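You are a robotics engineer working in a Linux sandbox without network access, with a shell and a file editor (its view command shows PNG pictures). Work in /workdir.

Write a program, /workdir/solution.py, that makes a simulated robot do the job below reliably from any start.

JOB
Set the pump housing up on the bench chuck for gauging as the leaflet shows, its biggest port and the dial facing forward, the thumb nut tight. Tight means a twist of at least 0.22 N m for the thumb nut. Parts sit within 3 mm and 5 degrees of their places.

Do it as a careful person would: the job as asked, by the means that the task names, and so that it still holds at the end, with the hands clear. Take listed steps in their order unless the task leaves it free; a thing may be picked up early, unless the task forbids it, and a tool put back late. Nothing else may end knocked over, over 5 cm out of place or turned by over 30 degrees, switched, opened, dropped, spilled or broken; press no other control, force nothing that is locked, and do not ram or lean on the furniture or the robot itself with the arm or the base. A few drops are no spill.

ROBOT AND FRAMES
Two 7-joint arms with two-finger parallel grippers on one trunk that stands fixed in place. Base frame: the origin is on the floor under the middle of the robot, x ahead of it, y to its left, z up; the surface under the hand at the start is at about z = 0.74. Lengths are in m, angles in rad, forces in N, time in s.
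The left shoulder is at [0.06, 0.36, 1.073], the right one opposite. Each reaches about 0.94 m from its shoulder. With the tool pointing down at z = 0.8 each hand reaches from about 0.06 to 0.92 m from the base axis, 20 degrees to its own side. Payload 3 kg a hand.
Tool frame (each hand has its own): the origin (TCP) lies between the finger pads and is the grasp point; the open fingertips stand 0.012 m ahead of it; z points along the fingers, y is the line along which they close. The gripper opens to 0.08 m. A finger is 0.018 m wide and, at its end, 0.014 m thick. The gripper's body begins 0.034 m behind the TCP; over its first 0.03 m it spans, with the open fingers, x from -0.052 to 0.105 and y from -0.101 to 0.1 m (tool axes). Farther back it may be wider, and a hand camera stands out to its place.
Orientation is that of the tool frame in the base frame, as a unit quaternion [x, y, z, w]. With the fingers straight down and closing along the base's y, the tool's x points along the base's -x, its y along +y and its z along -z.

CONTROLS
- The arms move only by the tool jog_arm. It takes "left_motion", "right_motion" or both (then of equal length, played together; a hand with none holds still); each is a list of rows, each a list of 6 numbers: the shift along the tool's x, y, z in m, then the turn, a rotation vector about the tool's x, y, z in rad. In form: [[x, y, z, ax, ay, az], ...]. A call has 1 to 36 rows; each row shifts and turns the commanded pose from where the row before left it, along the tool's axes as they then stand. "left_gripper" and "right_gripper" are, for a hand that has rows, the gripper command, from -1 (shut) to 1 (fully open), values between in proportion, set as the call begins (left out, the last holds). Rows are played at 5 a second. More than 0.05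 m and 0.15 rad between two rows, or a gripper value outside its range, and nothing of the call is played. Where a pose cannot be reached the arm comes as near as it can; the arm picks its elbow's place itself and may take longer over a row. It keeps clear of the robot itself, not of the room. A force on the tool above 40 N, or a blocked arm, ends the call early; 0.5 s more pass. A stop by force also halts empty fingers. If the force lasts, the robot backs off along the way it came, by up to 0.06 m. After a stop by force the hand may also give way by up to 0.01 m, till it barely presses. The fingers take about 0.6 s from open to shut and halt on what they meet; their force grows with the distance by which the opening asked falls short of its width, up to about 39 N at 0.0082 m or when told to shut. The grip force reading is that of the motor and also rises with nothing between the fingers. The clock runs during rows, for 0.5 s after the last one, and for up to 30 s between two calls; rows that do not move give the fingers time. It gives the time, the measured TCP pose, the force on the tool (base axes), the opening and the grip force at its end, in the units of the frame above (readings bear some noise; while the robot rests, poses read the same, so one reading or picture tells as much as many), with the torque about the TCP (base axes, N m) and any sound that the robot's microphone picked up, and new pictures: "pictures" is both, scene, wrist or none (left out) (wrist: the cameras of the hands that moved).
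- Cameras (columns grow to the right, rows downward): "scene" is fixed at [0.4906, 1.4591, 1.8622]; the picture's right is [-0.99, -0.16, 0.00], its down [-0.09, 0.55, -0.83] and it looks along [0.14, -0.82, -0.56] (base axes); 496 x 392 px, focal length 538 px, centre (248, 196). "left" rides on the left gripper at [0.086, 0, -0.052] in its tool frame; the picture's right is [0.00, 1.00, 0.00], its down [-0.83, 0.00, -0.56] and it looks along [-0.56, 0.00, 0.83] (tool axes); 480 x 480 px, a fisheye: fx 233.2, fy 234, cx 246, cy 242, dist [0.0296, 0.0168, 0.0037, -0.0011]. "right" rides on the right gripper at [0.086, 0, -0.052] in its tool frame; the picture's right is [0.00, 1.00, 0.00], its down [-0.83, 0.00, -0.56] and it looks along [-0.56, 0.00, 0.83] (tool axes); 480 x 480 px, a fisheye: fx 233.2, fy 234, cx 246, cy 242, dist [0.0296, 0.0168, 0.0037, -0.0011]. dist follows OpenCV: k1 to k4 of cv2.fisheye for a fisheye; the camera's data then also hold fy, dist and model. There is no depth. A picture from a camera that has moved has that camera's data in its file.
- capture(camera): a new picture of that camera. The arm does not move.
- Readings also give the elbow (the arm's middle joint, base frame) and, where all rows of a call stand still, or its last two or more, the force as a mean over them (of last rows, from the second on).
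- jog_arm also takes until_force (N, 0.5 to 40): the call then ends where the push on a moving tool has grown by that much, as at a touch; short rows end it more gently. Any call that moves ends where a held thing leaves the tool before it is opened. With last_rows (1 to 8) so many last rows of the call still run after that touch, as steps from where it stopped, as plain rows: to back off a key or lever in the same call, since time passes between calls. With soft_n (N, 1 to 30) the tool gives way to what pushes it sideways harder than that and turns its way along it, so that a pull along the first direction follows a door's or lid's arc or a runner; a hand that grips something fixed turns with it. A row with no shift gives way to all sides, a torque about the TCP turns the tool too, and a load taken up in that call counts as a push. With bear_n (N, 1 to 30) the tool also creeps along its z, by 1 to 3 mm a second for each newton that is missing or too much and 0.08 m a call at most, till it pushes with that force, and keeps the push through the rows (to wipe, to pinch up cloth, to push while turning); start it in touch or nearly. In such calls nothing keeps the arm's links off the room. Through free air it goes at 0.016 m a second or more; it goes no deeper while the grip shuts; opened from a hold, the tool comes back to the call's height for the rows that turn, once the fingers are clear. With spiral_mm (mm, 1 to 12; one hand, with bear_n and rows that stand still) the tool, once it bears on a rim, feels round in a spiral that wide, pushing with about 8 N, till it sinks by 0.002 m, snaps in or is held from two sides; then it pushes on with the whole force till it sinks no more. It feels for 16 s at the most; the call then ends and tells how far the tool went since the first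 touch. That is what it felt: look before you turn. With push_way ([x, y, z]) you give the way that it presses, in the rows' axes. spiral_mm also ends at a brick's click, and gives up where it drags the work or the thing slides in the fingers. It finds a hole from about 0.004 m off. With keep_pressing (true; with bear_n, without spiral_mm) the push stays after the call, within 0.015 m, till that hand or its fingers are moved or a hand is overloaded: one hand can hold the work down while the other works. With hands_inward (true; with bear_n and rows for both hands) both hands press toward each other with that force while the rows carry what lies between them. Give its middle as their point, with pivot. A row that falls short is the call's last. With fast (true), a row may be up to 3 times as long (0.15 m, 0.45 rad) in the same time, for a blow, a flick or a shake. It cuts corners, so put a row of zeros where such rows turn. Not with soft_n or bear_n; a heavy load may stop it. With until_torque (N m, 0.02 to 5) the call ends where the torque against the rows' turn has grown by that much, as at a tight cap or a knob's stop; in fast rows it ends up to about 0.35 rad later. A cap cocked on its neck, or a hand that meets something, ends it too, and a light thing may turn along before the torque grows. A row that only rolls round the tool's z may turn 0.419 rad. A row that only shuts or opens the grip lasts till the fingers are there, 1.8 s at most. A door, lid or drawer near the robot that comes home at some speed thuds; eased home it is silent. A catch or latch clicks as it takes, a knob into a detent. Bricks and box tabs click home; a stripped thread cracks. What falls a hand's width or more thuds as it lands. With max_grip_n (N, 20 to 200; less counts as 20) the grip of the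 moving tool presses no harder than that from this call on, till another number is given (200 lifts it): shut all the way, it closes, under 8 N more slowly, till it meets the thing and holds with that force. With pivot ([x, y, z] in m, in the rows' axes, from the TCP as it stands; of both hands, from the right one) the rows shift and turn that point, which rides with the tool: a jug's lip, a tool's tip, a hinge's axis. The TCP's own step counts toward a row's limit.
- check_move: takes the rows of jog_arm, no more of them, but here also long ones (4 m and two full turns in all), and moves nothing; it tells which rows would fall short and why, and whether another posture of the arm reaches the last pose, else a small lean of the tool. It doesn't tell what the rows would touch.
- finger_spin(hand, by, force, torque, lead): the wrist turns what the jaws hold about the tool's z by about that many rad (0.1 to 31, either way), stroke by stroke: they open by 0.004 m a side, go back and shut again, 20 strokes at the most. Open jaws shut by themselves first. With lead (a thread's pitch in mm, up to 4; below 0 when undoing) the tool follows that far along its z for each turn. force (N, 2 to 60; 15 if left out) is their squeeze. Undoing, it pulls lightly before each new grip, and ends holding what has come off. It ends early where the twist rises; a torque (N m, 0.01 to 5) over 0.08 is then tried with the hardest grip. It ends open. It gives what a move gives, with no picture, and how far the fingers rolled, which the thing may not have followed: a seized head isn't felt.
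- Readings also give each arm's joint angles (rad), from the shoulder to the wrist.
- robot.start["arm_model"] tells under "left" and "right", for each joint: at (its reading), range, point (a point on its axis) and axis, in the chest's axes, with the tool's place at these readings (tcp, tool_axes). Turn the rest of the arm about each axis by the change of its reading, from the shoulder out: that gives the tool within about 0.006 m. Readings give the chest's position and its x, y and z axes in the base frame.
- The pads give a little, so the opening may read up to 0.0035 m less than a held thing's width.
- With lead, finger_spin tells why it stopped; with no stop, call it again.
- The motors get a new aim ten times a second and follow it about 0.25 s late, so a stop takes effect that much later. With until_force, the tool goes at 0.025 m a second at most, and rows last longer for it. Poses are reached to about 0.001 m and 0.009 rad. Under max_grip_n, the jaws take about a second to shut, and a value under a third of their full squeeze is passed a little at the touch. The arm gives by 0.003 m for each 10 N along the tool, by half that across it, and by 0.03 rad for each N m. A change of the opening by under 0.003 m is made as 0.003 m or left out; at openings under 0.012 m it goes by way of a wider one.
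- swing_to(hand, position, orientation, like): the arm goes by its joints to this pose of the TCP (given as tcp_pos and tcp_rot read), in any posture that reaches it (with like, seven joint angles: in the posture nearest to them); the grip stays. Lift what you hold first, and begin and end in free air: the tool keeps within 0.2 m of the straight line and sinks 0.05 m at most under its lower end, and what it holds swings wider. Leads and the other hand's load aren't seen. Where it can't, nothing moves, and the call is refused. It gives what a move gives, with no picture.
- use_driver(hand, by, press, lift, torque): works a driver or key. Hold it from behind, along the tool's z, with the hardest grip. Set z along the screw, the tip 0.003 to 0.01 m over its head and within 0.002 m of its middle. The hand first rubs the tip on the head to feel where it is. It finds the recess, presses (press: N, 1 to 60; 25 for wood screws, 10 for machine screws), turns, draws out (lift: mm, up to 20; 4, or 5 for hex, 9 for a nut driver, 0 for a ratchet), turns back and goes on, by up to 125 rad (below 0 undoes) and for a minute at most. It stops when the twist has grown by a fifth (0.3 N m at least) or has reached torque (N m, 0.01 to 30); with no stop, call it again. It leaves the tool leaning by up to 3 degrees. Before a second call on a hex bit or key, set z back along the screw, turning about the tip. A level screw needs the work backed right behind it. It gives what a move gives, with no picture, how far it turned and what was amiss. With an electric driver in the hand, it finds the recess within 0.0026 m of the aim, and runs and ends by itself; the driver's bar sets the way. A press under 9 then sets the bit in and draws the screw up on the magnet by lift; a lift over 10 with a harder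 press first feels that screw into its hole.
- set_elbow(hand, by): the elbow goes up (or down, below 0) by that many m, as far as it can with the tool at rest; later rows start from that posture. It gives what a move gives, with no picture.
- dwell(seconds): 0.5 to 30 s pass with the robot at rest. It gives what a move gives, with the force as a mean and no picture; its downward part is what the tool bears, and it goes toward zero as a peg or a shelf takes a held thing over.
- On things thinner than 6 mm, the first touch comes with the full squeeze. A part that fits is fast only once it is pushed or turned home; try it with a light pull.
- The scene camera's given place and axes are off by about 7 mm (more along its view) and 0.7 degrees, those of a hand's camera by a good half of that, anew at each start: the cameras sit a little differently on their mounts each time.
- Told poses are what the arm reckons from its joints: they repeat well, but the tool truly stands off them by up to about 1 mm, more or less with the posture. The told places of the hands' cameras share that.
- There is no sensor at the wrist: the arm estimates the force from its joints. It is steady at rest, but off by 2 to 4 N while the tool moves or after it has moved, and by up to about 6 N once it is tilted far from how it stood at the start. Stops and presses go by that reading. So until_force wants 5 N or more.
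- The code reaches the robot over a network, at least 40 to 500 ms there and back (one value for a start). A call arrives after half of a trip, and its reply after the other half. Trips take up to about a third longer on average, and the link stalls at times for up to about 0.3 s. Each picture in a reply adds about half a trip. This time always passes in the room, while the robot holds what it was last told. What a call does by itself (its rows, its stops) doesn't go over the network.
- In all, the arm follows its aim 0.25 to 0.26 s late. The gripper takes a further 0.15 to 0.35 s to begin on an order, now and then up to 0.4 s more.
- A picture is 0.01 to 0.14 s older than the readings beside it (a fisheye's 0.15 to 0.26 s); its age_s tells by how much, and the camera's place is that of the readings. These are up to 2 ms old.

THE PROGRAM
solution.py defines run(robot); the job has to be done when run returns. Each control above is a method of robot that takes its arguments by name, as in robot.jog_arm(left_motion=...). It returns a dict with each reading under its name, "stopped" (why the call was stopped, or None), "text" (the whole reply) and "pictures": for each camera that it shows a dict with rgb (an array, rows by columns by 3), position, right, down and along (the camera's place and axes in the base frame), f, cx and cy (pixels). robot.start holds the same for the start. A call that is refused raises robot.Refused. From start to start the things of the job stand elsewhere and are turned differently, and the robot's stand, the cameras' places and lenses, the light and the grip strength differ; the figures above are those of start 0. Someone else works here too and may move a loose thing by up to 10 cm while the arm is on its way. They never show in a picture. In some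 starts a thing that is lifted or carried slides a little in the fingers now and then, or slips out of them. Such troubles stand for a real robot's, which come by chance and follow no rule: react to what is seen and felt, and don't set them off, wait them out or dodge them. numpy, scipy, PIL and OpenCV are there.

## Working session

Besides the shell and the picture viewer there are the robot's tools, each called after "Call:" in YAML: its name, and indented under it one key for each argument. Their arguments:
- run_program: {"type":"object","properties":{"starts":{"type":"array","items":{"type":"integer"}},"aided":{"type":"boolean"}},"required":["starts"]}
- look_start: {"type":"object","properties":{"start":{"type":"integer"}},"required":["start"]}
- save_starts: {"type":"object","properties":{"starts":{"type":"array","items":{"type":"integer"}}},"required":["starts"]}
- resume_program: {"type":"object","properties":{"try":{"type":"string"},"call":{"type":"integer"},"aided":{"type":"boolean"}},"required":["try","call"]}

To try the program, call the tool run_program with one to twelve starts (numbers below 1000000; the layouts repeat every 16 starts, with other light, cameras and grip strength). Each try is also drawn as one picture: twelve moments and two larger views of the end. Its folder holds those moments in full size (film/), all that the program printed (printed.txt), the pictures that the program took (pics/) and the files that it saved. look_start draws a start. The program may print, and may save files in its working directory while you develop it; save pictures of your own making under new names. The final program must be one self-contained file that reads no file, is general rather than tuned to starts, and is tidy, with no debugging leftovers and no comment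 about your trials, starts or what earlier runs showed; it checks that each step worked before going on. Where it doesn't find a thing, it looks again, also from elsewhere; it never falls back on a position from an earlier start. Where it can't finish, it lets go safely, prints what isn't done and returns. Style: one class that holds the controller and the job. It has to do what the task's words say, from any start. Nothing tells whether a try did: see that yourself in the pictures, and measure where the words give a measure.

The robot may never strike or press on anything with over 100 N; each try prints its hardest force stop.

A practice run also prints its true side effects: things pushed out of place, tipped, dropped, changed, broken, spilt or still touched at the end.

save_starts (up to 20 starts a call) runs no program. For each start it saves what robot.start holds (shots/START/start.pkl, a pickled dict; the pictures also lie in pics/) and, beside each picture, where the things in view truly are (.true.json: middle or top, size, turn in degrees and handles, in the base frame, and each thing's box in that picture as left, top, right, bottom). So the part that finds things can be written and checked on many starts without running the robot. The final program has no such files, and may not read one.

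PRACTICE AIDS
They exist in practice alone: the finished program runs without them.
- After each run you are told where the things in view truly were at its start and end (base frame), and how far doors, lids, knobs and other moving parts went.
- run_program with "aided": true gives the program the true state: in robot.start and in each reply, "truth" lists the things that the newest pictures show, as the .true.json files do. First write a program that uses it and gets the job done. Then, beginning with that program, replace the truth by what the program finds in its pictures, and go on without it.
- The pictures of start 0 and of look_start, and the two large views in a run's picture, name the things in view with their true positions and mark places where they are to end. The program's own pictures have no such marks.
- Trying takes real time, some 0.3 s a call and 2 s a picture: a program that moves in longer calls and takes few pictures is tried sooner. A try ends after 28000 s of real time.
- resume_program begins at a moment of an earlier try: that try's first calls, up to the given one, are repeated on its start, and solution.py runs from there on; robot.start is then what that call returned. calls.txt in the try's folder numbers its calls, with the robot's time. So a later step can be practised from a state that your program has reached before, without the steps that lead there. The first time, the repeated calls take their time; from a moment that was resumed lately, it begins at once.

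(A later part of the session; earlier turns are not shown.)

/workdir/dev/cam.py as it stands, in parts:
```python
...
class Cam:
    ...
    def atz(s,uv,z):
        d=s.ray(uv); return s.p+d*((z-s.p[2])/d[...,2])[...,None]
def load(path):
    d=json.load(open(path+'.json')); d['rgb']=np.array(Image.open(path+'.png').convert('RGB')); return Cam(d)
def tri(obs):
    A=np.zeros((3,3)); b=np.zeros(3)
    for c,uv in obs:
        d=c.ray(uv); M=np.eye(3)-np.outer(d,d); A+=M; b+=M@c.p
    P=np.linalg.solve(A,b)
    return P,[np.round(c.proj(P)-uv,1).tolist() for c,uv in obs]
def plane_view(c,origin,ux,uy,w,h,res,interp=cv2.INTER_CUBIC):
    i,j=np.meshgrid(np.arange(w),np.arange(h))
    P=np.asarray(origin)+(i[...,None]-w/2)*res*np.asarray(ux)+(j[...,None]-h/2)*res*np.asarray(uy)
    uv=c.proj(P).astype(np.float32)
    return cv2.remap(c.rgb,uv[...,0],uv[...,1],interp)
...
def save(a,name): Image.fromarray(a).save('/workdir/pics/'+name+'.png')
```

```bash
cd /workdir/dev; cat > base.py <<'EOF'
import numpy as np, pickle
from scipy.spatial.transform import Rotation as Rot
CAM_P=np.array([0.086,0,-0.052])
CAM_R=np.array([[0,1,0],[-0.827,0,-0.5622],[-0.5622,0,0.827]]).T
DOWN=np.diag([-1.,1,-1])
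def Rz(a): return Rot.from_rotvec([0,0,a]).as_matrix()
def Ry(a): return Rot.from_rotvec([0,a,0]).as_matrix()
def Rx(a): return Rot.from_rotvec([a,0,0]).as_matrix()
class B:
    def __init__(s,robot):
        s.r=robot; s.last=robot.start; s.n=0
    def pose(s,h):
        return np.array(s.last[h+'_tcp_pos']), Rot.from_quat(s.last[h+'_tcp_rot']).as_matrix()
    def rows(s,p0,R0,p,R,step=0.04,ang=0.13,nmin=1):
        rv=Rot.from_matrix(R0.T@R).as_rotvec()
        n=max(nmin,int(np.ceil(np.linalg.norm(p-p0)/step)),int(np.ceil(np.linalg.norm(rv)/ang)))
        out=[]
        for i in range(n):
            Ri=R0@Rot.from_rotvec(rv*i/n).as_matrix()
            out.append(list(map(float,Ri.T@(p-p0)/n))+list(map(float,rv/n)))
        return out
    def jog(s,h,rows,grip=None,**kw):
        a={h+'_motion':rows}
        if grip is not None: a[h+'_gripper']=grip
        s.last=s.r.jog_arm(**a,**kw); return s.last
    def move(s,h,p,R=None,grip=None,step=0.04,ang=0.13,nmin=1,settle=0,**kw):
        p0,R0=s.pose(h); p=np.array(p,float)
        if R is None: R=R0
        rows=s.rows(p0,R0,p,R,step,ang,nmin)+[[0]*6]*settle
        for i in range(0,len(rows),36):
            s.jog(h,rows[i:i+36],grip,**kw)
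            if s.last['stopped']: break
        p1,R1=s.pose(h)
        print('move',h,np.round(p,4),'err mm',np.round((p1-p)*1e3,1),'deg',np.round(np.degrees(Rot.from_matrix(R1@R.T).as_rotvec()),2),'F',s.last[h+'_ft_force'],'w',s.last[h+'_width'],s.last['stopped'],'t',s.last['t'])
        return s.last
    def look_pose(s,target,along,dist,right=None):
        along=np.array(along,float); along/=np.linalg.norm(along)
        if right is None: right=np.array([0,1.,0])
        right=np.array(right,float); right=right-along*(right@along); right/=np.linalg.norm(right)
        Rc=np.array([right,np.cross(along,right),along]).T
        u,_,v=np.linalg.svd(Rc@CAM_R.T); R=u@v
        return np.array(target)-along*dist-R@CAM_P,R
    def cam_at(s,cp,R):
        return np.array(cp)-R@CAM_P
    def snap(s,h):
        r=s.r.capture(camera=h); return r
EOF
cat > e1.py <<'EOF'
def run(robot):
    b=B(robot)
    BL=np.array([1.023,0.419,0.74]);BR=np.array([0.932,0.010,0.74]);TL=np.array([1.162,0.388,1.002])
    u=BR-BL; v=TL-BL; n=np.cross(v,u); n/=np.linalg.norm(n)
    if n[0]<0:n=-n
    print(n)
    p,R=b.look_pose(BL+0.5*u+0.55*v,n,0.25,-u)
    b.move('left',p,R,settle=2)
    r=b.snap('left'); print(r['text']); print(r.keys())
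    for fv,fus in ((0.78,(0.12,0.37,0.62,0.87)),(0.47,(0.87,0.62,0.37,0.12)),(0.25,(0.25,0.75))):
        for fu in fus:
            p,R=b.look_pose(BL+fu*u+fv*v,n,0.125,-u)
            b.move('left',p,R,settle=2)
            b.snap('left')
EOF
cat base.py e1.py > ../solution.py
```

```text
(no output)
```

Call:
run_program:
  starts: [0]
  aided: true

```text
start 0: the program ran to its end; ended at 16 s after 22 calls; force stops 0; side effects: none; picture: runs/002_start0/film.png
truly, at the start (base frame, m): top jaw middle [0.648, 0.136, 0.754], turned -103.0 degrees; top jaw middle [0.645, 0.24, 0.754], turned -100.0 degrees; top jaw middle [0.829, 0.204, 0.754], turned -87.0 degrees; pump housing middle [0.637, 0.36, 0.784], turned -83.0 degrees; setting disc middle [0.607, -0.072, 0.775], turned -71.0 degrees; gauge arm middle [0.696, -0.225, 0.747], turned -65.0 degrees; dial gauge middle [0.802, -0.271, 0.802], turned -81.0 degrees; thumb nut middle [0.665, -0.365, 0.754], turned -125.0 degrees
truly, at the end (base frame, m): top jaw middle [0.648, 0.136, 0.754], turned -103.0 degrees; top jaw middle [0.645, 0.24, 0.754], turned -100.0 degrees; top jaw middle [0.829, 0.204, 0.754], turned -87.0 degrees; pump housing middle [0.637, 0.36, 0.784], turned -83.0 degrees; setting disc middle [0.607, -0.072, 0.775], turned -71.0 degrees; gauge arm middle [0.696, -0.225, 0.747], turned -65.0 degrees; dial gauge middle [0.802, -0.271, 0.802], turned -81.0 degrees; thumb nut middle [0.665, -0.365, 0.754], turned -125.0 degrees; leaflet middle [1.067, 0.191, 0.873], turned -102.0 degrees
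[ 0.85762014 -0.19081524 -0.47757432]
move left [0.9374 0.2234 0.9967] err mm [-0.  -0.4 -0.2] deg [-0.1   0.15 -0.13] F [-0.2, -0.6, -0.1] w 0.08 None t 3.2
taken
dict_keys(['stopped', 'text', 'taken', 'truth', 'pictures'])
move left [1.1112 0.3478 0.9972] err mm [-173.1 -123.7   -1.2] deg [-0.21  0.17 -0.16] F [0.7, -0.7, -0.3] w 0.08 None t 4.4
move left [1.0884 0.2456 0.9972] err mm [-150.3  -21.6   -1. ] deg [-0.1   0.15 -0.13] F [0.6, -0.7, -0.3] w 0.08 None t 5.6
move left [1.0657 0.1433 0.9972] err mm [-127.6   80.7   -1. ] deg [-0.1   0.15 -0.13] F [0.6, -0.7, -0.2] w 0.08 None t 6.8
move left [1.0429 0.0411 0.9972] err mm [-104.7  181.8   -1. ] deg [-0.1   0.15 -0.13] F [0.5, -0.6, -0.1] w 0.08 None t 8.0
move left [0.9998 0.0507 0.916 ] err mm [-61.3 169.   77.8] deg [-0.22  0.06 -0.15] F [1.0, -0.3, -0.7] w 0.08 None t 9.2
move left [1.0226 0.1529 0.916 ] err mm [-84.2  65.6  77.5] deg [-0.24 -0.05 -0.15] F [0.1, -1.2, 1.6] w 0.08 None t 10.4
move left [1.0453 0.2552 0.916 ] err mm [-106.9  -35.5   77.4] deg [-0.24 -0.05 -0.15] F [0.8, -0.8, 0.7] w 0.08 None t 11.6
move left [1.0681 0.3574 0.916 ] err mm [-128.8 -135.7   76. ] deg [-0.24 -0.05 -0.15] F [-0.2, -0.2, 0.8] w 0.08 None t 12.8
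move left [1.0257 0.3111 0.8584] err mm [-86.9 -87.5 131.3] deg [-0.24 -0.05 -0.15] F [0.4, -0.1, -0.6] w 0.08 None t 14.0
move left [0.9802 0.1066 0.8584] err mm [-41.2 114.1 128.2] deg [-0.27 -0.16 -0.04] F [0.2, 0.6, 0.8] w 0.08 None t 15.4
```

```bash
cd /workdir; ls runs/002_start0 runs/002_start0/pics; cat runs/002_start0/calls.txt | head -20; cd dev; python3 -c "
from cam import *
import glob
f=sorted(glob.glob('../runs/002_start0/pics/*left.png'))[1]
c=load(f[:-4])
BL=np.array([1.023,0.419,0.74]);BR=np.array([0.932,0.010,0.74]);TL=np.array([1.162,0.388,1.002])
u=BR-BL; v=TL-BL
a=plane_view(c,BL+u/2+v/2,u/np.linalg.norm(u),-v/np.linalg.norm(v),1500,1100,0.0003)
save(a,'leaf0')
"
```

```text
runs/002_start0:
calls.txt
film
film.png
pics
printed.txt
solution.py

runs/002_start0/pics:
000_left.json
000_left.png
000_right.json
000_right.png
000_scene.json
000_scene.png
002_left.json
002_left.png
004_left.json
004_left.png
007_left.json
007_left.png
009_left.json
009_left.png
011_left.json
011_left.png
013_left.json
013_left.png
015_left.json
015_left.png
018_left.json
018_left.png
020_left.json
020_left.png
022_left.json
022_left.png
024_left.json
024_left.png
1 3.2 s jog_arm
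2 3.4 s capture
3 4.4 s jog_arm
4 4.6 s capture
5 5.6 s jog_arm
6 5.8 s capture
7 6.8 s jog_arm
8 7.0 s capture
9 8.0 s jog_arm
10 8.2 s capture
11 9.2 s jog_arm
12 9.4 s capture
13 10.4 s jog_arm
14 10.6 s capture
15 11.6 s jog_arm
16 11.8 s capture
17 12.8 s jog_arm
18 13.0 s capture
19 14.0 s jog_arm
20 14.2 s capture
```

View /workdir/pics/leaf0.png

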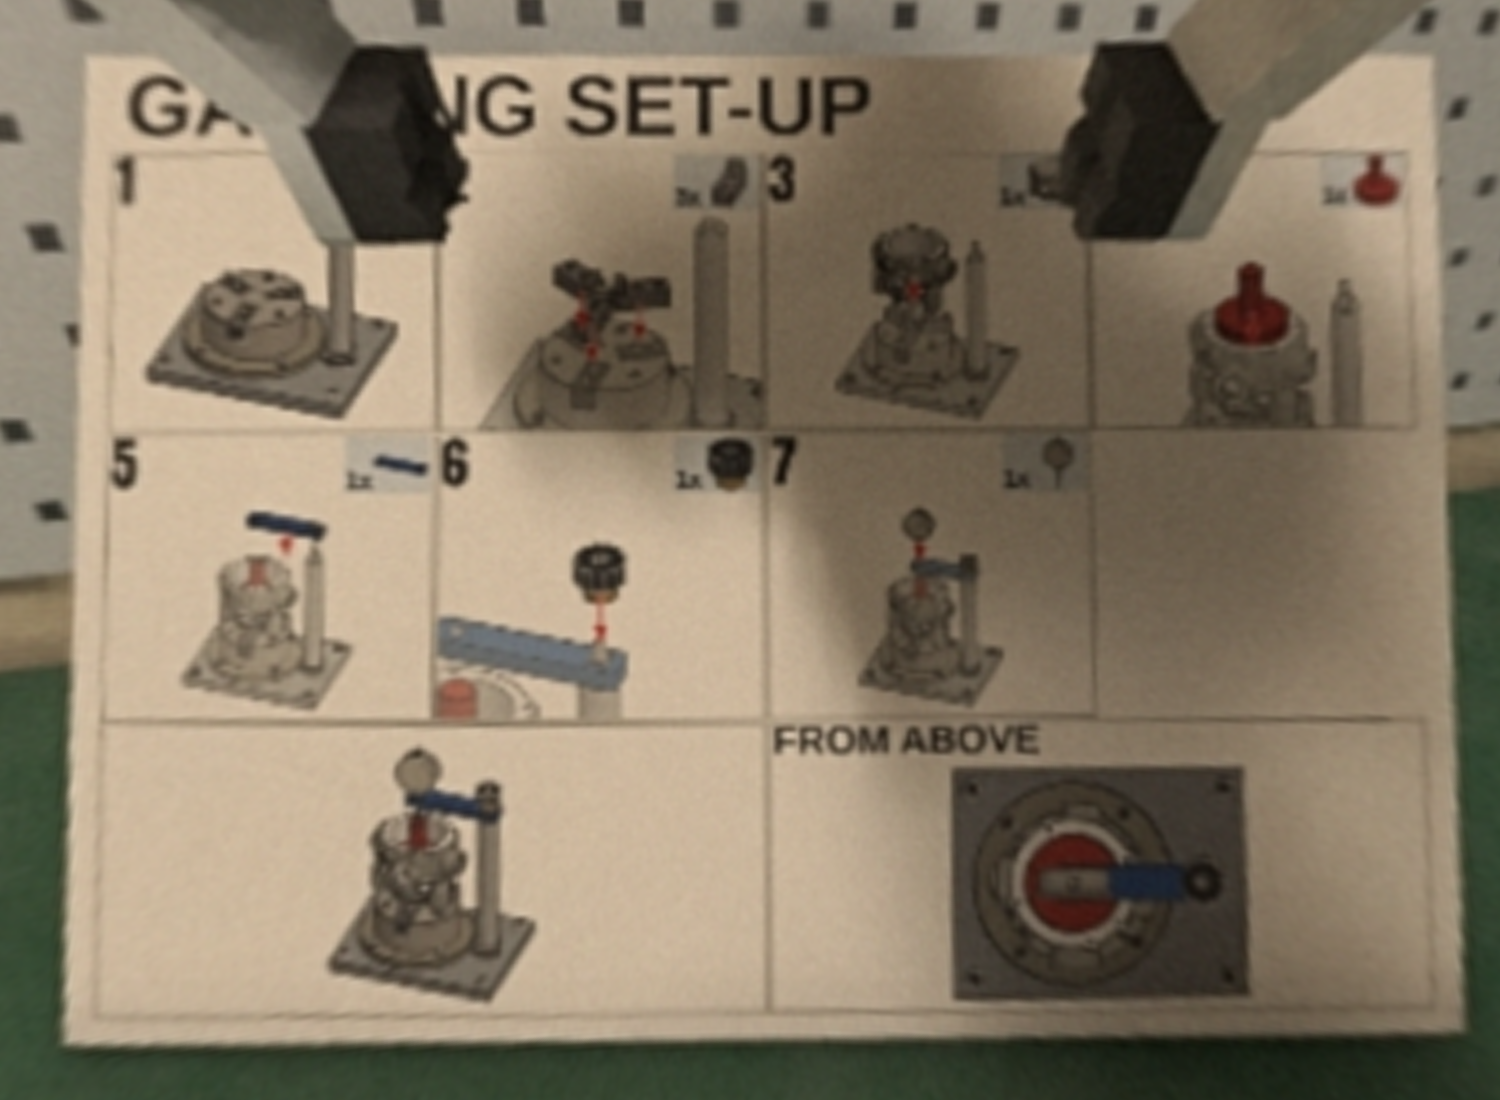

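```bash
cd /workdir/dev; python3 -c "
from cam import *
for k in range(16):
    pass
s=load('../shots/6/pics/000_scene'); l=load('../shots/6/pics/000_left'); r=load('../shots/6/pics/000_right')
print(l.atz((251,249),0.74), l.atz((95,249),0.74), l.atz((252,382),1.002))
print(tri([(s,(152,256)),(l,(251,249))]))
print(tri([(s,(94,121)),(l,(252,382))]))
"
python3 -c "
from PIL import Image
for c in ['left']:
    ims=[Image.open(f'/workdir/shots/{s}/pics/000_{c}.png') for s in range(16)]
"
```

```text
[0.85830766 0.26706376 0.74      ] [ 0.86171285 -0.15856447  0.74      ] [1.00047709 0.26735414 1.002     ]
(array([0.8540719 , 0.26718368, 0.74773943]), [[0.4, 0.4], [0.1, 0.5]])
(array([0.99752029, 0.26652265, 1.00535405]), [[0.0, 1.1], [-0.4, 1.0]])
```

View /workdir/pics/all_left_1.png

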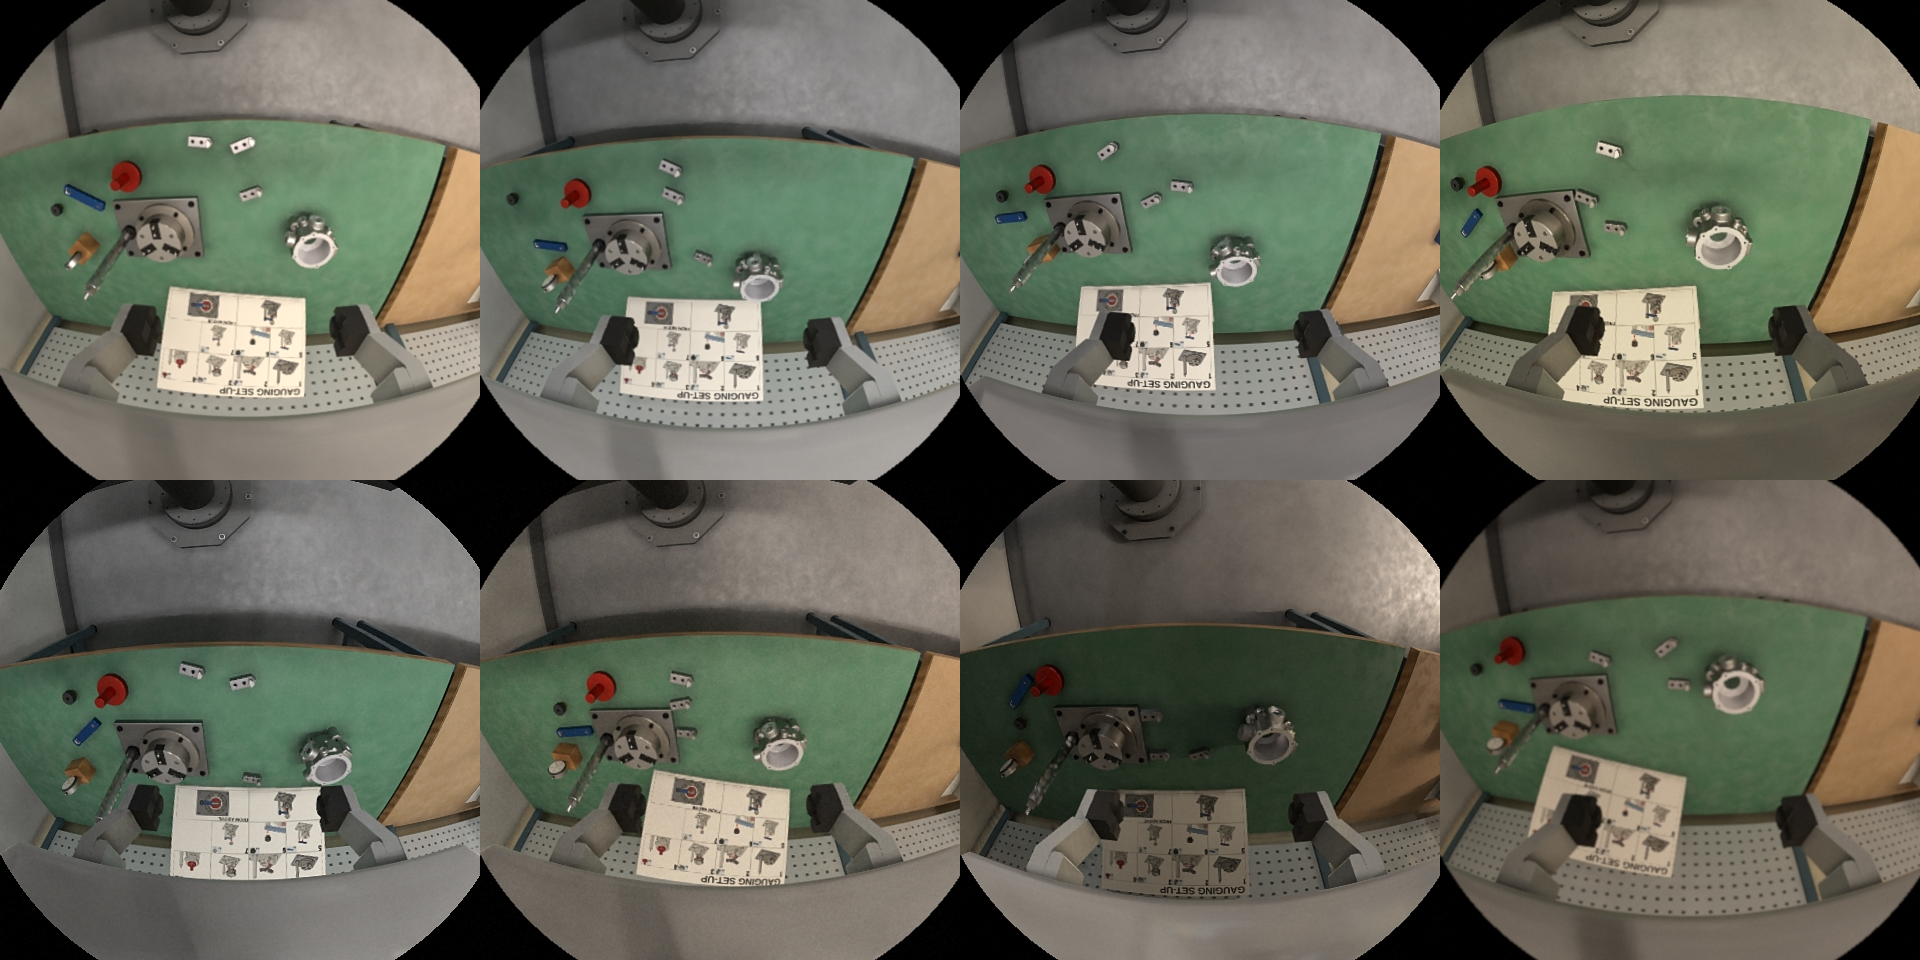

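View /workdir/pics/all_right_1.png

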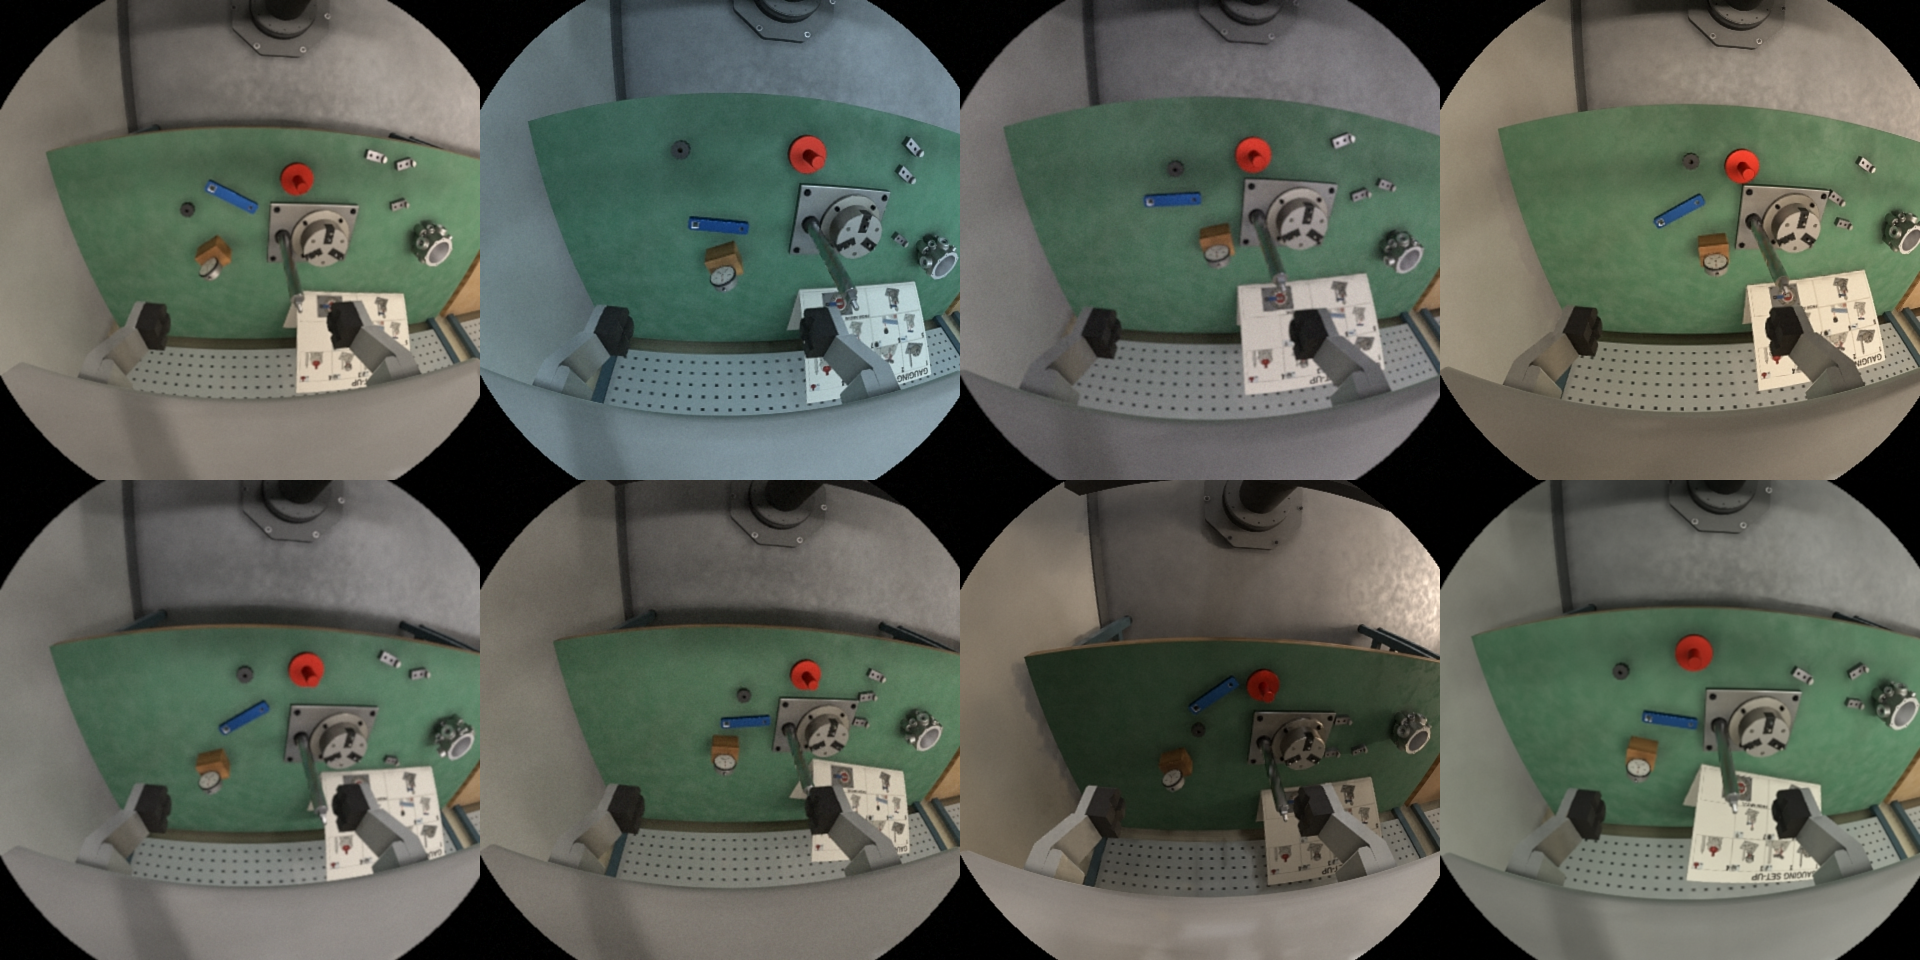

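```bash
cd /workdir/dev; cat > e2.py <<'EOF'
def run(robot):
    b=B(robot)
    BL=np.array([0.856,0.267,0.74]);BR=np.array([0.86,-0.155,0.74]);TL=np.array([0.998,0.267,1.002])
    u=BR-BL; v=TL-BL; n=np.cross(v,u); n/=np.linalg.norm(n)
    if n[0]<0:n=-n
    print(n)
    b.move('left',[0.75,0.2,1.1],Ry(-0.5)@DOWN)
    for fu,fv,d in ((0.15,0.74,0.125),(0.37,0.74,0.125),(0.45,0.74,0.125),(0.4,0.5,0.125),(0.2,0.5,0.125),(0.25,0.28,0.125)):
        p,R=b.look_pose(BL+fu*u+fv*v,n,d,-u)
        b.move('left',p,R,settle=3)
        r=b.snap('left')
    print(r['truth'])
    b.move('left',[0.75,0.2,1.0],DOWN)
    # chuck
    for p,yaw in (([0.80,0.09,0.90],0),([0.78,0.07,0.84],0),([0.75,0.02,0.85],-1.2),([0.75,0.04,0.83],-1.57)):
        b.move('left',p,Rz(yaw)@DOWN,settle=3); b.snap('left')
    b.move('left',[0.75,0.15,0.9],DOWN)
    # jaw
    for p,yaw in (([0.607,0.191,0.80],0),([0.66,0.191,0.80],0),([0.607,0.191,0.80],-1.5),([0.607,0.191,0.80],1.0)):
        b.move('left',p,Rz(yaw)@DOWN,settle=3); b.snap('left')
    b.move('left',[0.65,0.3,0.95],DOWN)
    # housing
    H=np.array([0.809,0.391,0.79])
    for yaw,el,d in ((0,1.3,0.17),(0,0.7,0.2),(0.8,0.7,0.2),(1.5,0.7,0.2),(-0.8,0.7,0.2),(-1.5,0.7,0.2)):
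        al=Rz(yaw)@np.array([np.cos(el),0,-np.sin(el)])
        p,R=b.look_pose(H,al,d,Rz(yaw)@np.array([0,1,0]))
        b.move('left',p,R,settle=3); b.snap('left')
    b.move('left',[0.55,0.3,1.1],DOWN)
    # right side
    for p,yaw in (([0.637,-0.133,0.86],0),([0.68,-0.16,0.86],0),([0.729,-0.242,0.87],0),([0.742,-0.356,0.88],0),([0.76,-0.29,0.87],0.2),([0.80,-0.29,0.89],1.5)):
        b.move('right',p,Rz(yaw)@DOWN,settle=3); b.snap('right')
    b.move('right',[0.7,-0.25,1.06],DOWN)
    for p,yaw in (([0.75,-0.07,1.04],0),([0.75,-0.07,1.03],1.0),([0.82,-0.07,1.05],0.0)):
        b.move('right',p,Rz(yaw)@DOWN,settle=3); b.snap('right')
EOF
cat base.py e2.py > ../solution.py
```

```text
(no output)
```

Call:
run_program:
  starts: [6]
  aided: true

```text
start 6: the program ran to its end; ended at 91 s after 64 calls; force stops 0; side effects: none; picture: runs/003_start6/film.png
truly, at the start (base frame, m): top jaw middle [0.607, 0.191, 0.754], turned -85.0 degrees; top jaw middle [0.657, 0.231, 0.754], turned -108.0 degrees; top jaw middle [0.779, 0.153, 0.754], turned -88.0 degrees; pump housing middle [0.809, 0.391, 0.784], turned -81.0 degrees; setting disc middle [0.637, -0.133, 0.775], turned -109.0 degrees; gauge arm middle [0.729, -0.242, 0.747], turned -75.0 degrees; dial gauge middle [0.824, -0.288, 0.802], turned -74.0 degrees; thumb nut middle [0.742, -0.356, 0.754], turned -96.0 degrees; gauge rest middle [0.825, -0.288, 0.765], turned -74.0 degrees
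truly, at the end (base frame, m): top jaw middle [0.607, 0.191, 0.754], turned -85.0 degrees; top jaw middle [0.657, 0.231, 0.754], turned -108.0 degrees; top jaw middle [0.779, 0.153, 0.754], turned -88.0 degrees; pump housing middle [0.809, 0.391, 0.784], turned -81.0 degrees; setting disc middle [0.637, -0.133, 0.775], turned -109.0 degrees; gauge arm middle [0.729, -0.242, 0.747], turned -75.0 degrees; dial gauge middle [0.824, -0.288, 0.802], turned -74.0 degrees; thumb nut middle [0.742, -0.356, 0.754], turned -96.0 degrees; leaflet middle [0.952, 0.055, 0.873], turned -89.0 degrees; gauge rest middle [0.825, -0.288, 0.765], turned -74.0 degrees
t 29.2
move left [0.66  0.191 0.8  ] err mm [ 0.1 -0.1 -0.2] deg [-0.11 -0.11  0.11] F [0.1, 0.4, -0.9] w 0.0801 None t 31.1
move left [0.607 0.191 0.8  ] err mm [ 0.3  0.  -0.5] deg [-0.25  0.23 -0.25] F [0.8, -0.2, -1.2] w 0.0801 None t 35.1
move left [0.607 0.191 0.8  ] err mm [0.5 0.3 0.2] deg [ 0.42 -0.29  0.19] F [0.5, 0.3, -1.7] w 0.0801 None t 40.7
move left [0.65 0.3  0.95] err mm [ 0.   0.8 -1.1] deg [-0.34 -0.11 -0.34] F [0.6, -1.2, -1.4] w 0.0801 None t 43.2
move left [0.8283 0.391  0.877 ] err mm [-24.  -11.7   8.5] deg [ 0.23 -2.37 -0.04] F [0.6, -0.6, -2.0] w 0.0801 None t 45.5
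move left [0.7529 0.391  0.892 ] err mm [-0.4 -0.3  0.9] deg [-0.24  0.28  0.08] F [1.1, -0.6, 1.2] w 0.0801 None t 48.4
move left [0.7699 0.3507 0.892 ] err mm [ 0.3 -0.5 -0.2] deg [ 0.15 -0.11  0.05] F [-0.3, 0.6, -1.7] w 0.0801 None t 51.3
move left [0.805 0.335 0.892] err mm [-0.8  0.8  0.1] deg [ 0.09 -0.07 -0.21] F [0.4, 0.9, -0.4] w 0.0801 None t 54.0
move left [0.7699 0.4313 0.892 ] err mm [ 0.5 -0.7 -0.3] deg [-0.31  0.24  0.42] F [1.2, -1.4, 0.9] w 0.0801 None t 59.1
move left [0.805 0.447 0.892] err mm [-0.1  0.2  0.2] deg [ 0.33 -0.19 -0.18] F [0.3, -0.3, -0.6] w 0.0801 None t 61.9
move left [0.55 0.3  1.1 ] err mm [-0.8  1.1  0.3] deg [ 0.11 -0.23 -0.23] F [-0.6, 0.5, -0.5] w 0.0801 None t 65.2
move right [ 0.637 -0.133  0.86 ] err mm [-0.9  0.2  0.6] deg [0. 0. 0.] F [-0.2, 0.8, 0.8] w 0.0801 None t 68.3
move right [ 0.68 -0.16  0.86] err mm [ 0.  -0.1 -0.8] deg [0. 0. 0.] F [-1.5, 0.9, -0.5] w 0.0801 None t 70.2
move right [ 0.729 -0.242  0.87 ] err mm [-0.1 -0.1  0.9] deg [0. 0. 0.] F [-1.4, 1.4, -0.2] w 0.0801 None t 72.3
move right [ 0.742 -0.356  0.88 ] err mm [ 0.7 -0.5 -0.4] deg [ 0.   -0.11  0.11] F [-1.5, 1.3, -0.6] w 0.0801 None t 74.5
move right [ 0.76 -0.29  0.87] err mm [-0.3  0.3  0.1] deg [ 0.1   0.13 -0.21] F [-1.4, 0.4, 1.2] w 0.0801 None t 76.4
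move right [ 0.8  -0.29  0.89] err mm [ 0.3  0.3 -0.1] deg [-0.08 -0.08  0.17] F [-2.4, -0.7, -0.6] w 0.0801 None t 80.1
move right [ 0.7  -0.25  1.06] err mm [ 0.   0.7 -0.6] deg [-0.23  0.   -0.34] F [-0.2, 1.2, 0.1] w 0.0801 None t 83.5
move right [ 0.75 -0.07  1.04] err mm [-1.1 -0.4  1.4] deg [ 0.   -0.23  0.34] F [-1.4, -0.3, -0.8] w 0.0801 None t 85.7
move right [ 0.75 -0.07  1.03] err mm [-0.3  0.1  0.3] deg [ 0.26  0.01 -0.07] F [0.1, 2.1, -0.8] w 0.0801 None t 88.9
move right [ 0.82 -0.07  1.05] err mm [-29.4   0.   -9.4] deg [ 0.   -0.12 23.65] F [-1.0, 0.7, -0.7] w 0.0801 None t 91.0
```

```bash
cd /workdir; head -c 5000 runs/003_start6/printed.txt; ls runs/003_start6/pics/*.png | xargs -n1 basename | tr '\n' ' '; cd dev; cat >> cam.py <<'EOF'
import glob
def pics(run,h=''):
    d=glob.glob(f'/workdir/runs/{run:03d}_*')[0]
    return [load(f[:-4]) for f in sorted(glob.glob(d+f'/pics/*{h}.png'))]
def mont(ims,cols,name):
    h=max(i.shape[0] for i in ims); w=max(i.shape[1] for i in ims)
    rows=(len(ims)+cols-1)//cols
    m=np.zeros((rows*h,cols*w,3),np.uint8)
    for k,i in enumerate(ims):
        if i.ndim==2: i=np.dstack([i]*3)
        m[k//cols*h:k//cols*h+i.shape[0],k%cols*w:k%cols*w+i.shape[1]]=i
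    save(m,name)
def persp(c,P,size,n=500,gain=None):
    P=np.array(P,float); a=P-c.p; a/=np.linalg.norm(a)
    up=np.array([0,0,1.]) if abs(a[2])<0.97 else np.array([1.,0,0])
    r=np.cross(a,up); r/=np.linalg.norm(r); d=np.cross(a,r)
    im=plane_view(c,P,r,d,n,n,size/n)
    return im
def bright(im,q=99.5):
    return np.clip(255*(im/np.percentile(im,q))**0.75,0,255).astype(np.uint8)
EOF
python3 -c "
from cam import *
L=pics(3,'left')
BL=np.array([0.856,0.267,0.74]);BR=np.array([0.86,-0.155,0.74]);TL=np.array([0.998,0.267,1.002])
u=BR-BL; v=TL-BL
ims=[]
for c,(fu,fv) in zip([L[2],L[3],L[3],L[4],L[4],L[6]],[(0.38,0.76),(0.62,0.76),(0.85,0.76),(0.38,0.48),(0.62,0.48),(0.27,0.18)]):
    ims.append(bright(plane_view(c,BL+u*fu+v*fv,u/np.linalg.norm(u),-v/np.linalg.norm(v),600,600,0.00018)))
mont(ims,3,'leaf1')
"
```

```text
[ 0.8791443   0.00833312 -0.47648279]
move left [0.75 0.2  1.1 ] err mm [0.4 0.3 0.9] deg [-0.06  0.27  0.22] F [0.8, -0.3, 2.1] w 0.0801 None t 1.4
move left [0.9521 0.2036 0.9867] err mm [-17.1  -1.    7.9] deg [-0.05 -0.43 -0.32] F [1.6, 0.8, 1.6] w 0.0801 None t 3.7
move left [0.9529 0.1108 0.9867] err mm [-18.5  89.6   8.3] deg [-0.05 -0.43 -0.32] F [1.8, 0.0, 1.0] w 0.0801 None t 4.9
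move left [0.9533 0.077  0.9867] err mm [-19.1 121.    7.7] deg [-0.05 -0.43 -0.32] F [2.6, 0.4, 1.2] w 0.0801 None t 6.0
move left [0.919  0.0981 0.9239] err mm [ 5.2 50.6 35.8] deg [ 0.03 -0.32 -0.18] F [1.4, 0.2, 0.6] w 0.0801 None t 7.6
move left [0.9182 0.1825 0.9239] err mm [-0.5 -0.2 -0.2] deg [-0.02  0.04  0.04] F [0.2, -1.2, 1.3] w 0.0801 None t 9.6
move left [0.8871 0.1614 0.8662] err mm [0.4 0.3 0.1] deg [-0.02  0.04  0.04] F [2.2, 0.4, 0.8] w 0.0801 None t 11.6
[{'name': 'top jaw', 'centre': [0.607, 0.191, 0.754], 'size': [0.05, 0.021, 0.028], 'yaw': -85.0, 'tilt': 0, 'foot_top_z': [0.74, 0.768]}, {'name': 'top jaw', 'centre': [0.657, 0.231, 0.754], 'size': [0.05, 0.021, 0.028], 'yaw': -108.0, 'tilt': 0, 'foot_top_z': [0.74, 0.768]}, {'name': 'top jaw', 'centre': [0.779, 0.153, 0.754], 'size': [0.05, 0.021, 0.028], 'yaw': -88.0, 'tilt': 0, 'foot_top_z': [0.74, 0.768]}, {'name': 'pump housing', 'centre': [0.809, 0.391, 0.784], 'size': [0.127, 0.127, 0.088], 'yaw': -81.0, 'tilt': 0, 'foot_top_z': [0.74, 0.828]}, {'name': 'setting disc', 'centre': [0.637, -0.133, 0.775], 'size': [0.073, 0.073, 0.07], 'yaw': -109.0, 'tilt': 0, 'foot_top_z': [0.74, 0.81]}, {'name': 'gauge arm', 'centre': [0.729, -0.242, 0.747], 'size': [0.127, 0.026, 0.014], 'yaw': -75.0, 'tilt': 0, 'foot_top_z': [0.74, 0.754]}, {'name': 'dial gauge', 'centre': [0.824, -0.288, 0.802], 'size': [0.057, 0.023, 0.113], 'yaw': -74.0, 'tilt': 0, 'foot_top_z': [0.745, 0.859]}, {'name': 'thumb nut', 'centre': [0.742, -0.356, 0.754], 'size': [0.034, 0.034, 0.028], 'yaw': -96.0, 'tilt': 0, 'foot_top_z': [0.74, 0.768]}, {'name': 'leaflet', 'centre': [0.952, 0.055, 0.873], 'size': [0.42, 0.193, 0.265], 'yaw': -89.0, 'tilt': 0, 'foot_top_z': [0.74, 1.005]}, {'name': 'gauge rest', 'centre': [0.825, -0.288, 0.765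], 'size': [0.07, 0.06, 0.05], 'yaw': -74.0, 'tilt': 0, 'foot_top_z': [0.74, 0.79]}]
move left [0.75 0.2  1.  ] err mm [0.1 0.  0.5] deg [ 0.23 -0.23  0.11] F [1.0, -0.5, -2.1] w 0.0801 None t 13.7
move left [0.8  0.09 0.9 ] err mm [-0.9 -0.5 -0.5] deg [-0.11  0.46 -0.23] F [1.0, -0.2, -0.2] w 0.0801 None t 15.8
move left [0.78 0.07 0.84] err mm [ 0.  -0.2  0.3] deg [-0.11 -0.23 -0.23] F [0.2, 0.1, -1.4] w 0.0801 None t 17.7
move left [0.75 0.02 0.85] err mm [ 0.8 -0.3 -0.1] deg [0.13 0.19 0.36] F [0.9, 0.2, 0.8] w 0.0801 None t 21.2
move left [0.75 0.04 0.83] err mm [-0.7 -0.5  0.1] deg [ 0.   -0.16  0.12] F [0.5, 0.4, -0.4] w 0.0801 None t 23.4
move left [0.75 0.15 0.9 ] err mm [0.6 0.  0.8] deg [-0.11  0.   -0.23] F [0.2, -0.7, -0.8] w 0.0801 None t 26.9
move left [0.607 0.191 0.8  ] err mm [-0.5  0.4  0. ] deg [0.23 0.11 0.11] F [0.5, 0.5, -1.0] w 0.0801 None t 29.2
move left [0.66  0.191 0.8  ] err mm [ 0.1 -0.1 -0.2] deg [-0.11 -0.11  0.11] F [0.1, 0.4, -0.9] w 0.0801 None t 31.1
move left [0.607 0.191 0.8  ] err mm [ 0.3  0.  -0.5] deg [-0.25  0.23 -0.25] F [0.8, -0.2, -1.2] w 0.0801 None t 35.1
move left [0.607 0.191 0.8  ] err mm [0.5 0.3 0.2] deg [ 0.42 -0.29  0.19] F [0.5, 0.3, -1.7] w 0.0801 None t 40.7
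move left [0.65 0.3  0.95] err mm [ 0.   0.8 -1.1] deg [-0.34 -0.11 -0.34] F [0.6, -1.2, -1.4] w 0.0801 None t 43.2
move left [0.8283 0.391  0.877 ] err mm [-24.  -11.7   8.5] deg [ 0.23 -2.37 -0.04] F [0.6, -0.6, -2.0] w 0.0801 None t 45.5
move left [0.7529 0.391  0.892 ] err mm [-0.4 -0.3  0.9] deg [-0.24  0.28  0.08] F [1.1, -0.6, 1.2] w 0.0801 None t 48.4
move left [0.7699 0.3507 0.892 ] err mm [ 0.3 -0.5 -0.2] deg [ 0.15 -0.11  0.05] F [-0.3, 0.6, -1.7] w 0.0801 None t 51.3
move left [0.805 0.335 0.892] err mm [-0.8  0.8  0.1] deg [ 0.09 -0.07 -0.21] F [0.4, 0.9, -0.4] w 0.0801 None t 54.0
move left [0.7699 0.4313 0.892 ] err mm [ 0.5 -0.7 -0.3] deg [-0.31  0.24  0.42] F [1.2, -1.4, 0.9] w 0.0801 None t 59.1
move left [0.805 0.447 0.892] err mm [-0.1  0.2  0.2] deg [ 0.33 -0.19 -0.18] F [0.3, -0.3, -0.6] w 0.0801 None t 61.9
move left [0.55 0.3  1.1 ] err mm [-0.8  1.1  0.3] deg [ 0.11 -0.23 -0.23] F [-0.6, 0.5, -0.5] w 0.0801 None t 65.2
move right [ 0.637 -0.133  0.86 ] err mm [-0.9  0.2  0.6] deg [0. 0. 0.] F [-0.2, 0.8, 0.8] w 0.0801 None t 68.3
move right [ 0.68 -0.16  0.86] err mm [ 0.  -0.1 -0.8] deg [0. 0. 0.] F [-1.5, 0.9, -0.5] w 0.0801 None t 70.2
move right [ 0.729 -0.242  0.87 ] err mm [-0.1 -0.1  0.9] deg [0. 0. 0.] F [-1.4, 1.4, -0.2] w 0.0801 None t 72.3
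move right [ 0.742 -0.356  0.88 ] err mm [ 0.7 -0.5 -0.4] deg [ 0.   -0.11  0.11] F [-1.5, 1.3, -0.6] w 0.0801 None t 74.5
move right [ 0.76 -0.29  0.87] err mm [-0.3  0.3  0.1] deg [ 0.1   0.13 -0.21] F [-1.4, 0.4, 1.2] w 0.0801 None t 76.4
move right [ 0.8  -0.29  0.89] e000_left.png 000_right.png 000_scene.png 003_left.png 005_left.png 008_left.png 010_left.png 012_left.png 015_left.png 018_left.png 021_left.png 023_left.png 026_left.png 030_left.png 032_left.png 035_left.png 038_left.png 041_left.png 044_left.png 046_left.png 049_left.png 052_left.png 054_left.png 058_right.png 061_right.png 063_right.png 065_right.png 068_right.png 070_right.png 074_right.png 077_right.png 079_right.png /workdir/dev/cam.py:73: RuntimeWarning: divide by zero encountered in divide
  return np.clip(255*(im/np.percentile(im,q))**0.75,0,255).astype(np.uint8)
/workdir/dev/cam.py:73: RuntimeWarning: invalid value encountered in divide
  return np.clip(255*(im/np.percentile(im,q))**0.75,0,255).astype(np.uint8)
/workdir/dev/cam.py:73: RuntimeWarning: invalid value encountered in cast
  return np.clip(255*(im/np.percentile(im,q))**0.75,0,255).astype(np.uint8)
```

View /workdir/pics/leaf1.png

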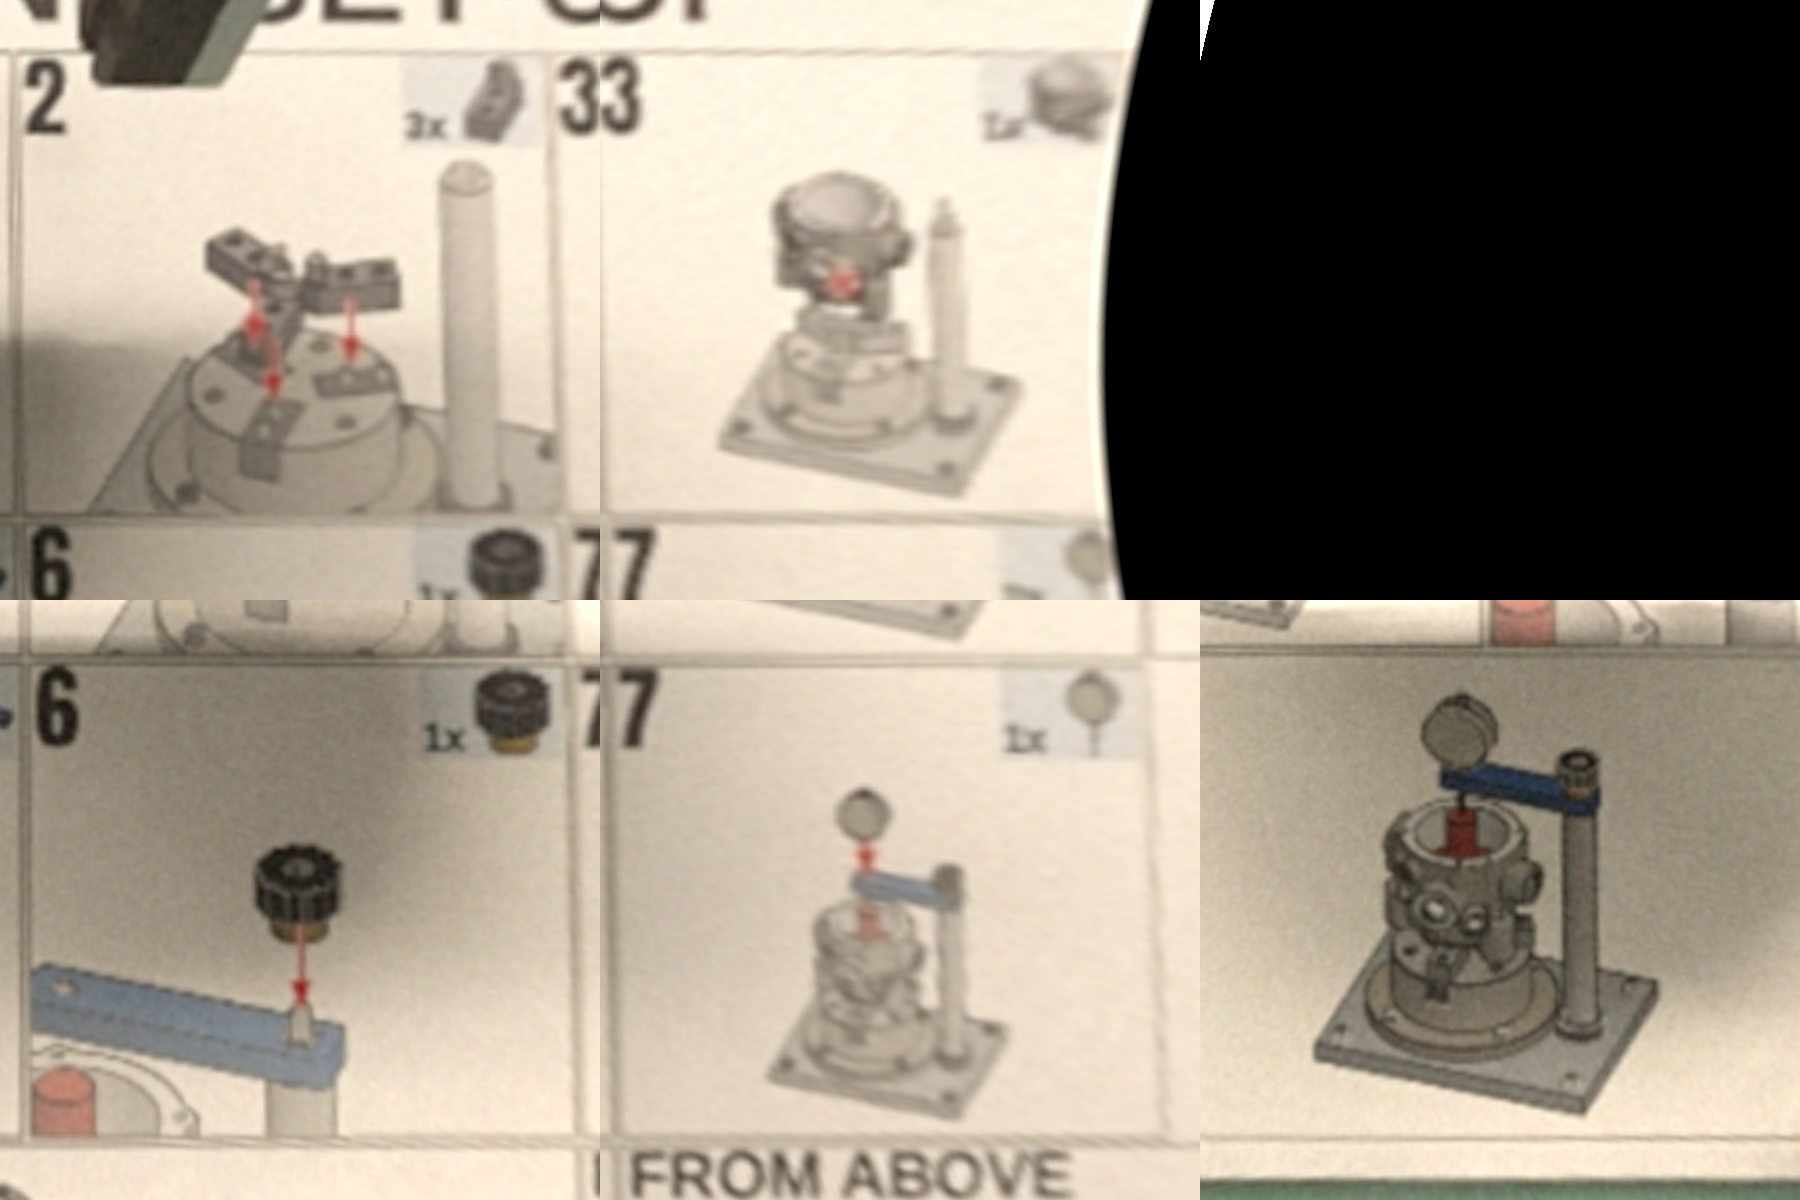

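```bash
cd /workdir/dev; python3 -c "
from cam import *
L=pics(3,'left')
print(len(L))
mont([bright(c.rgb) for c in L[7:15]],4,'a')
mont([bright(persp(c,[0.809,0.391,0.785],0.16,600)) for c in L[15:21]],3,'b')
R=pics(3,'right')
mont([bright(c.rgb) for c in R[1:9]],4,'c')
"
```

```text
21
```

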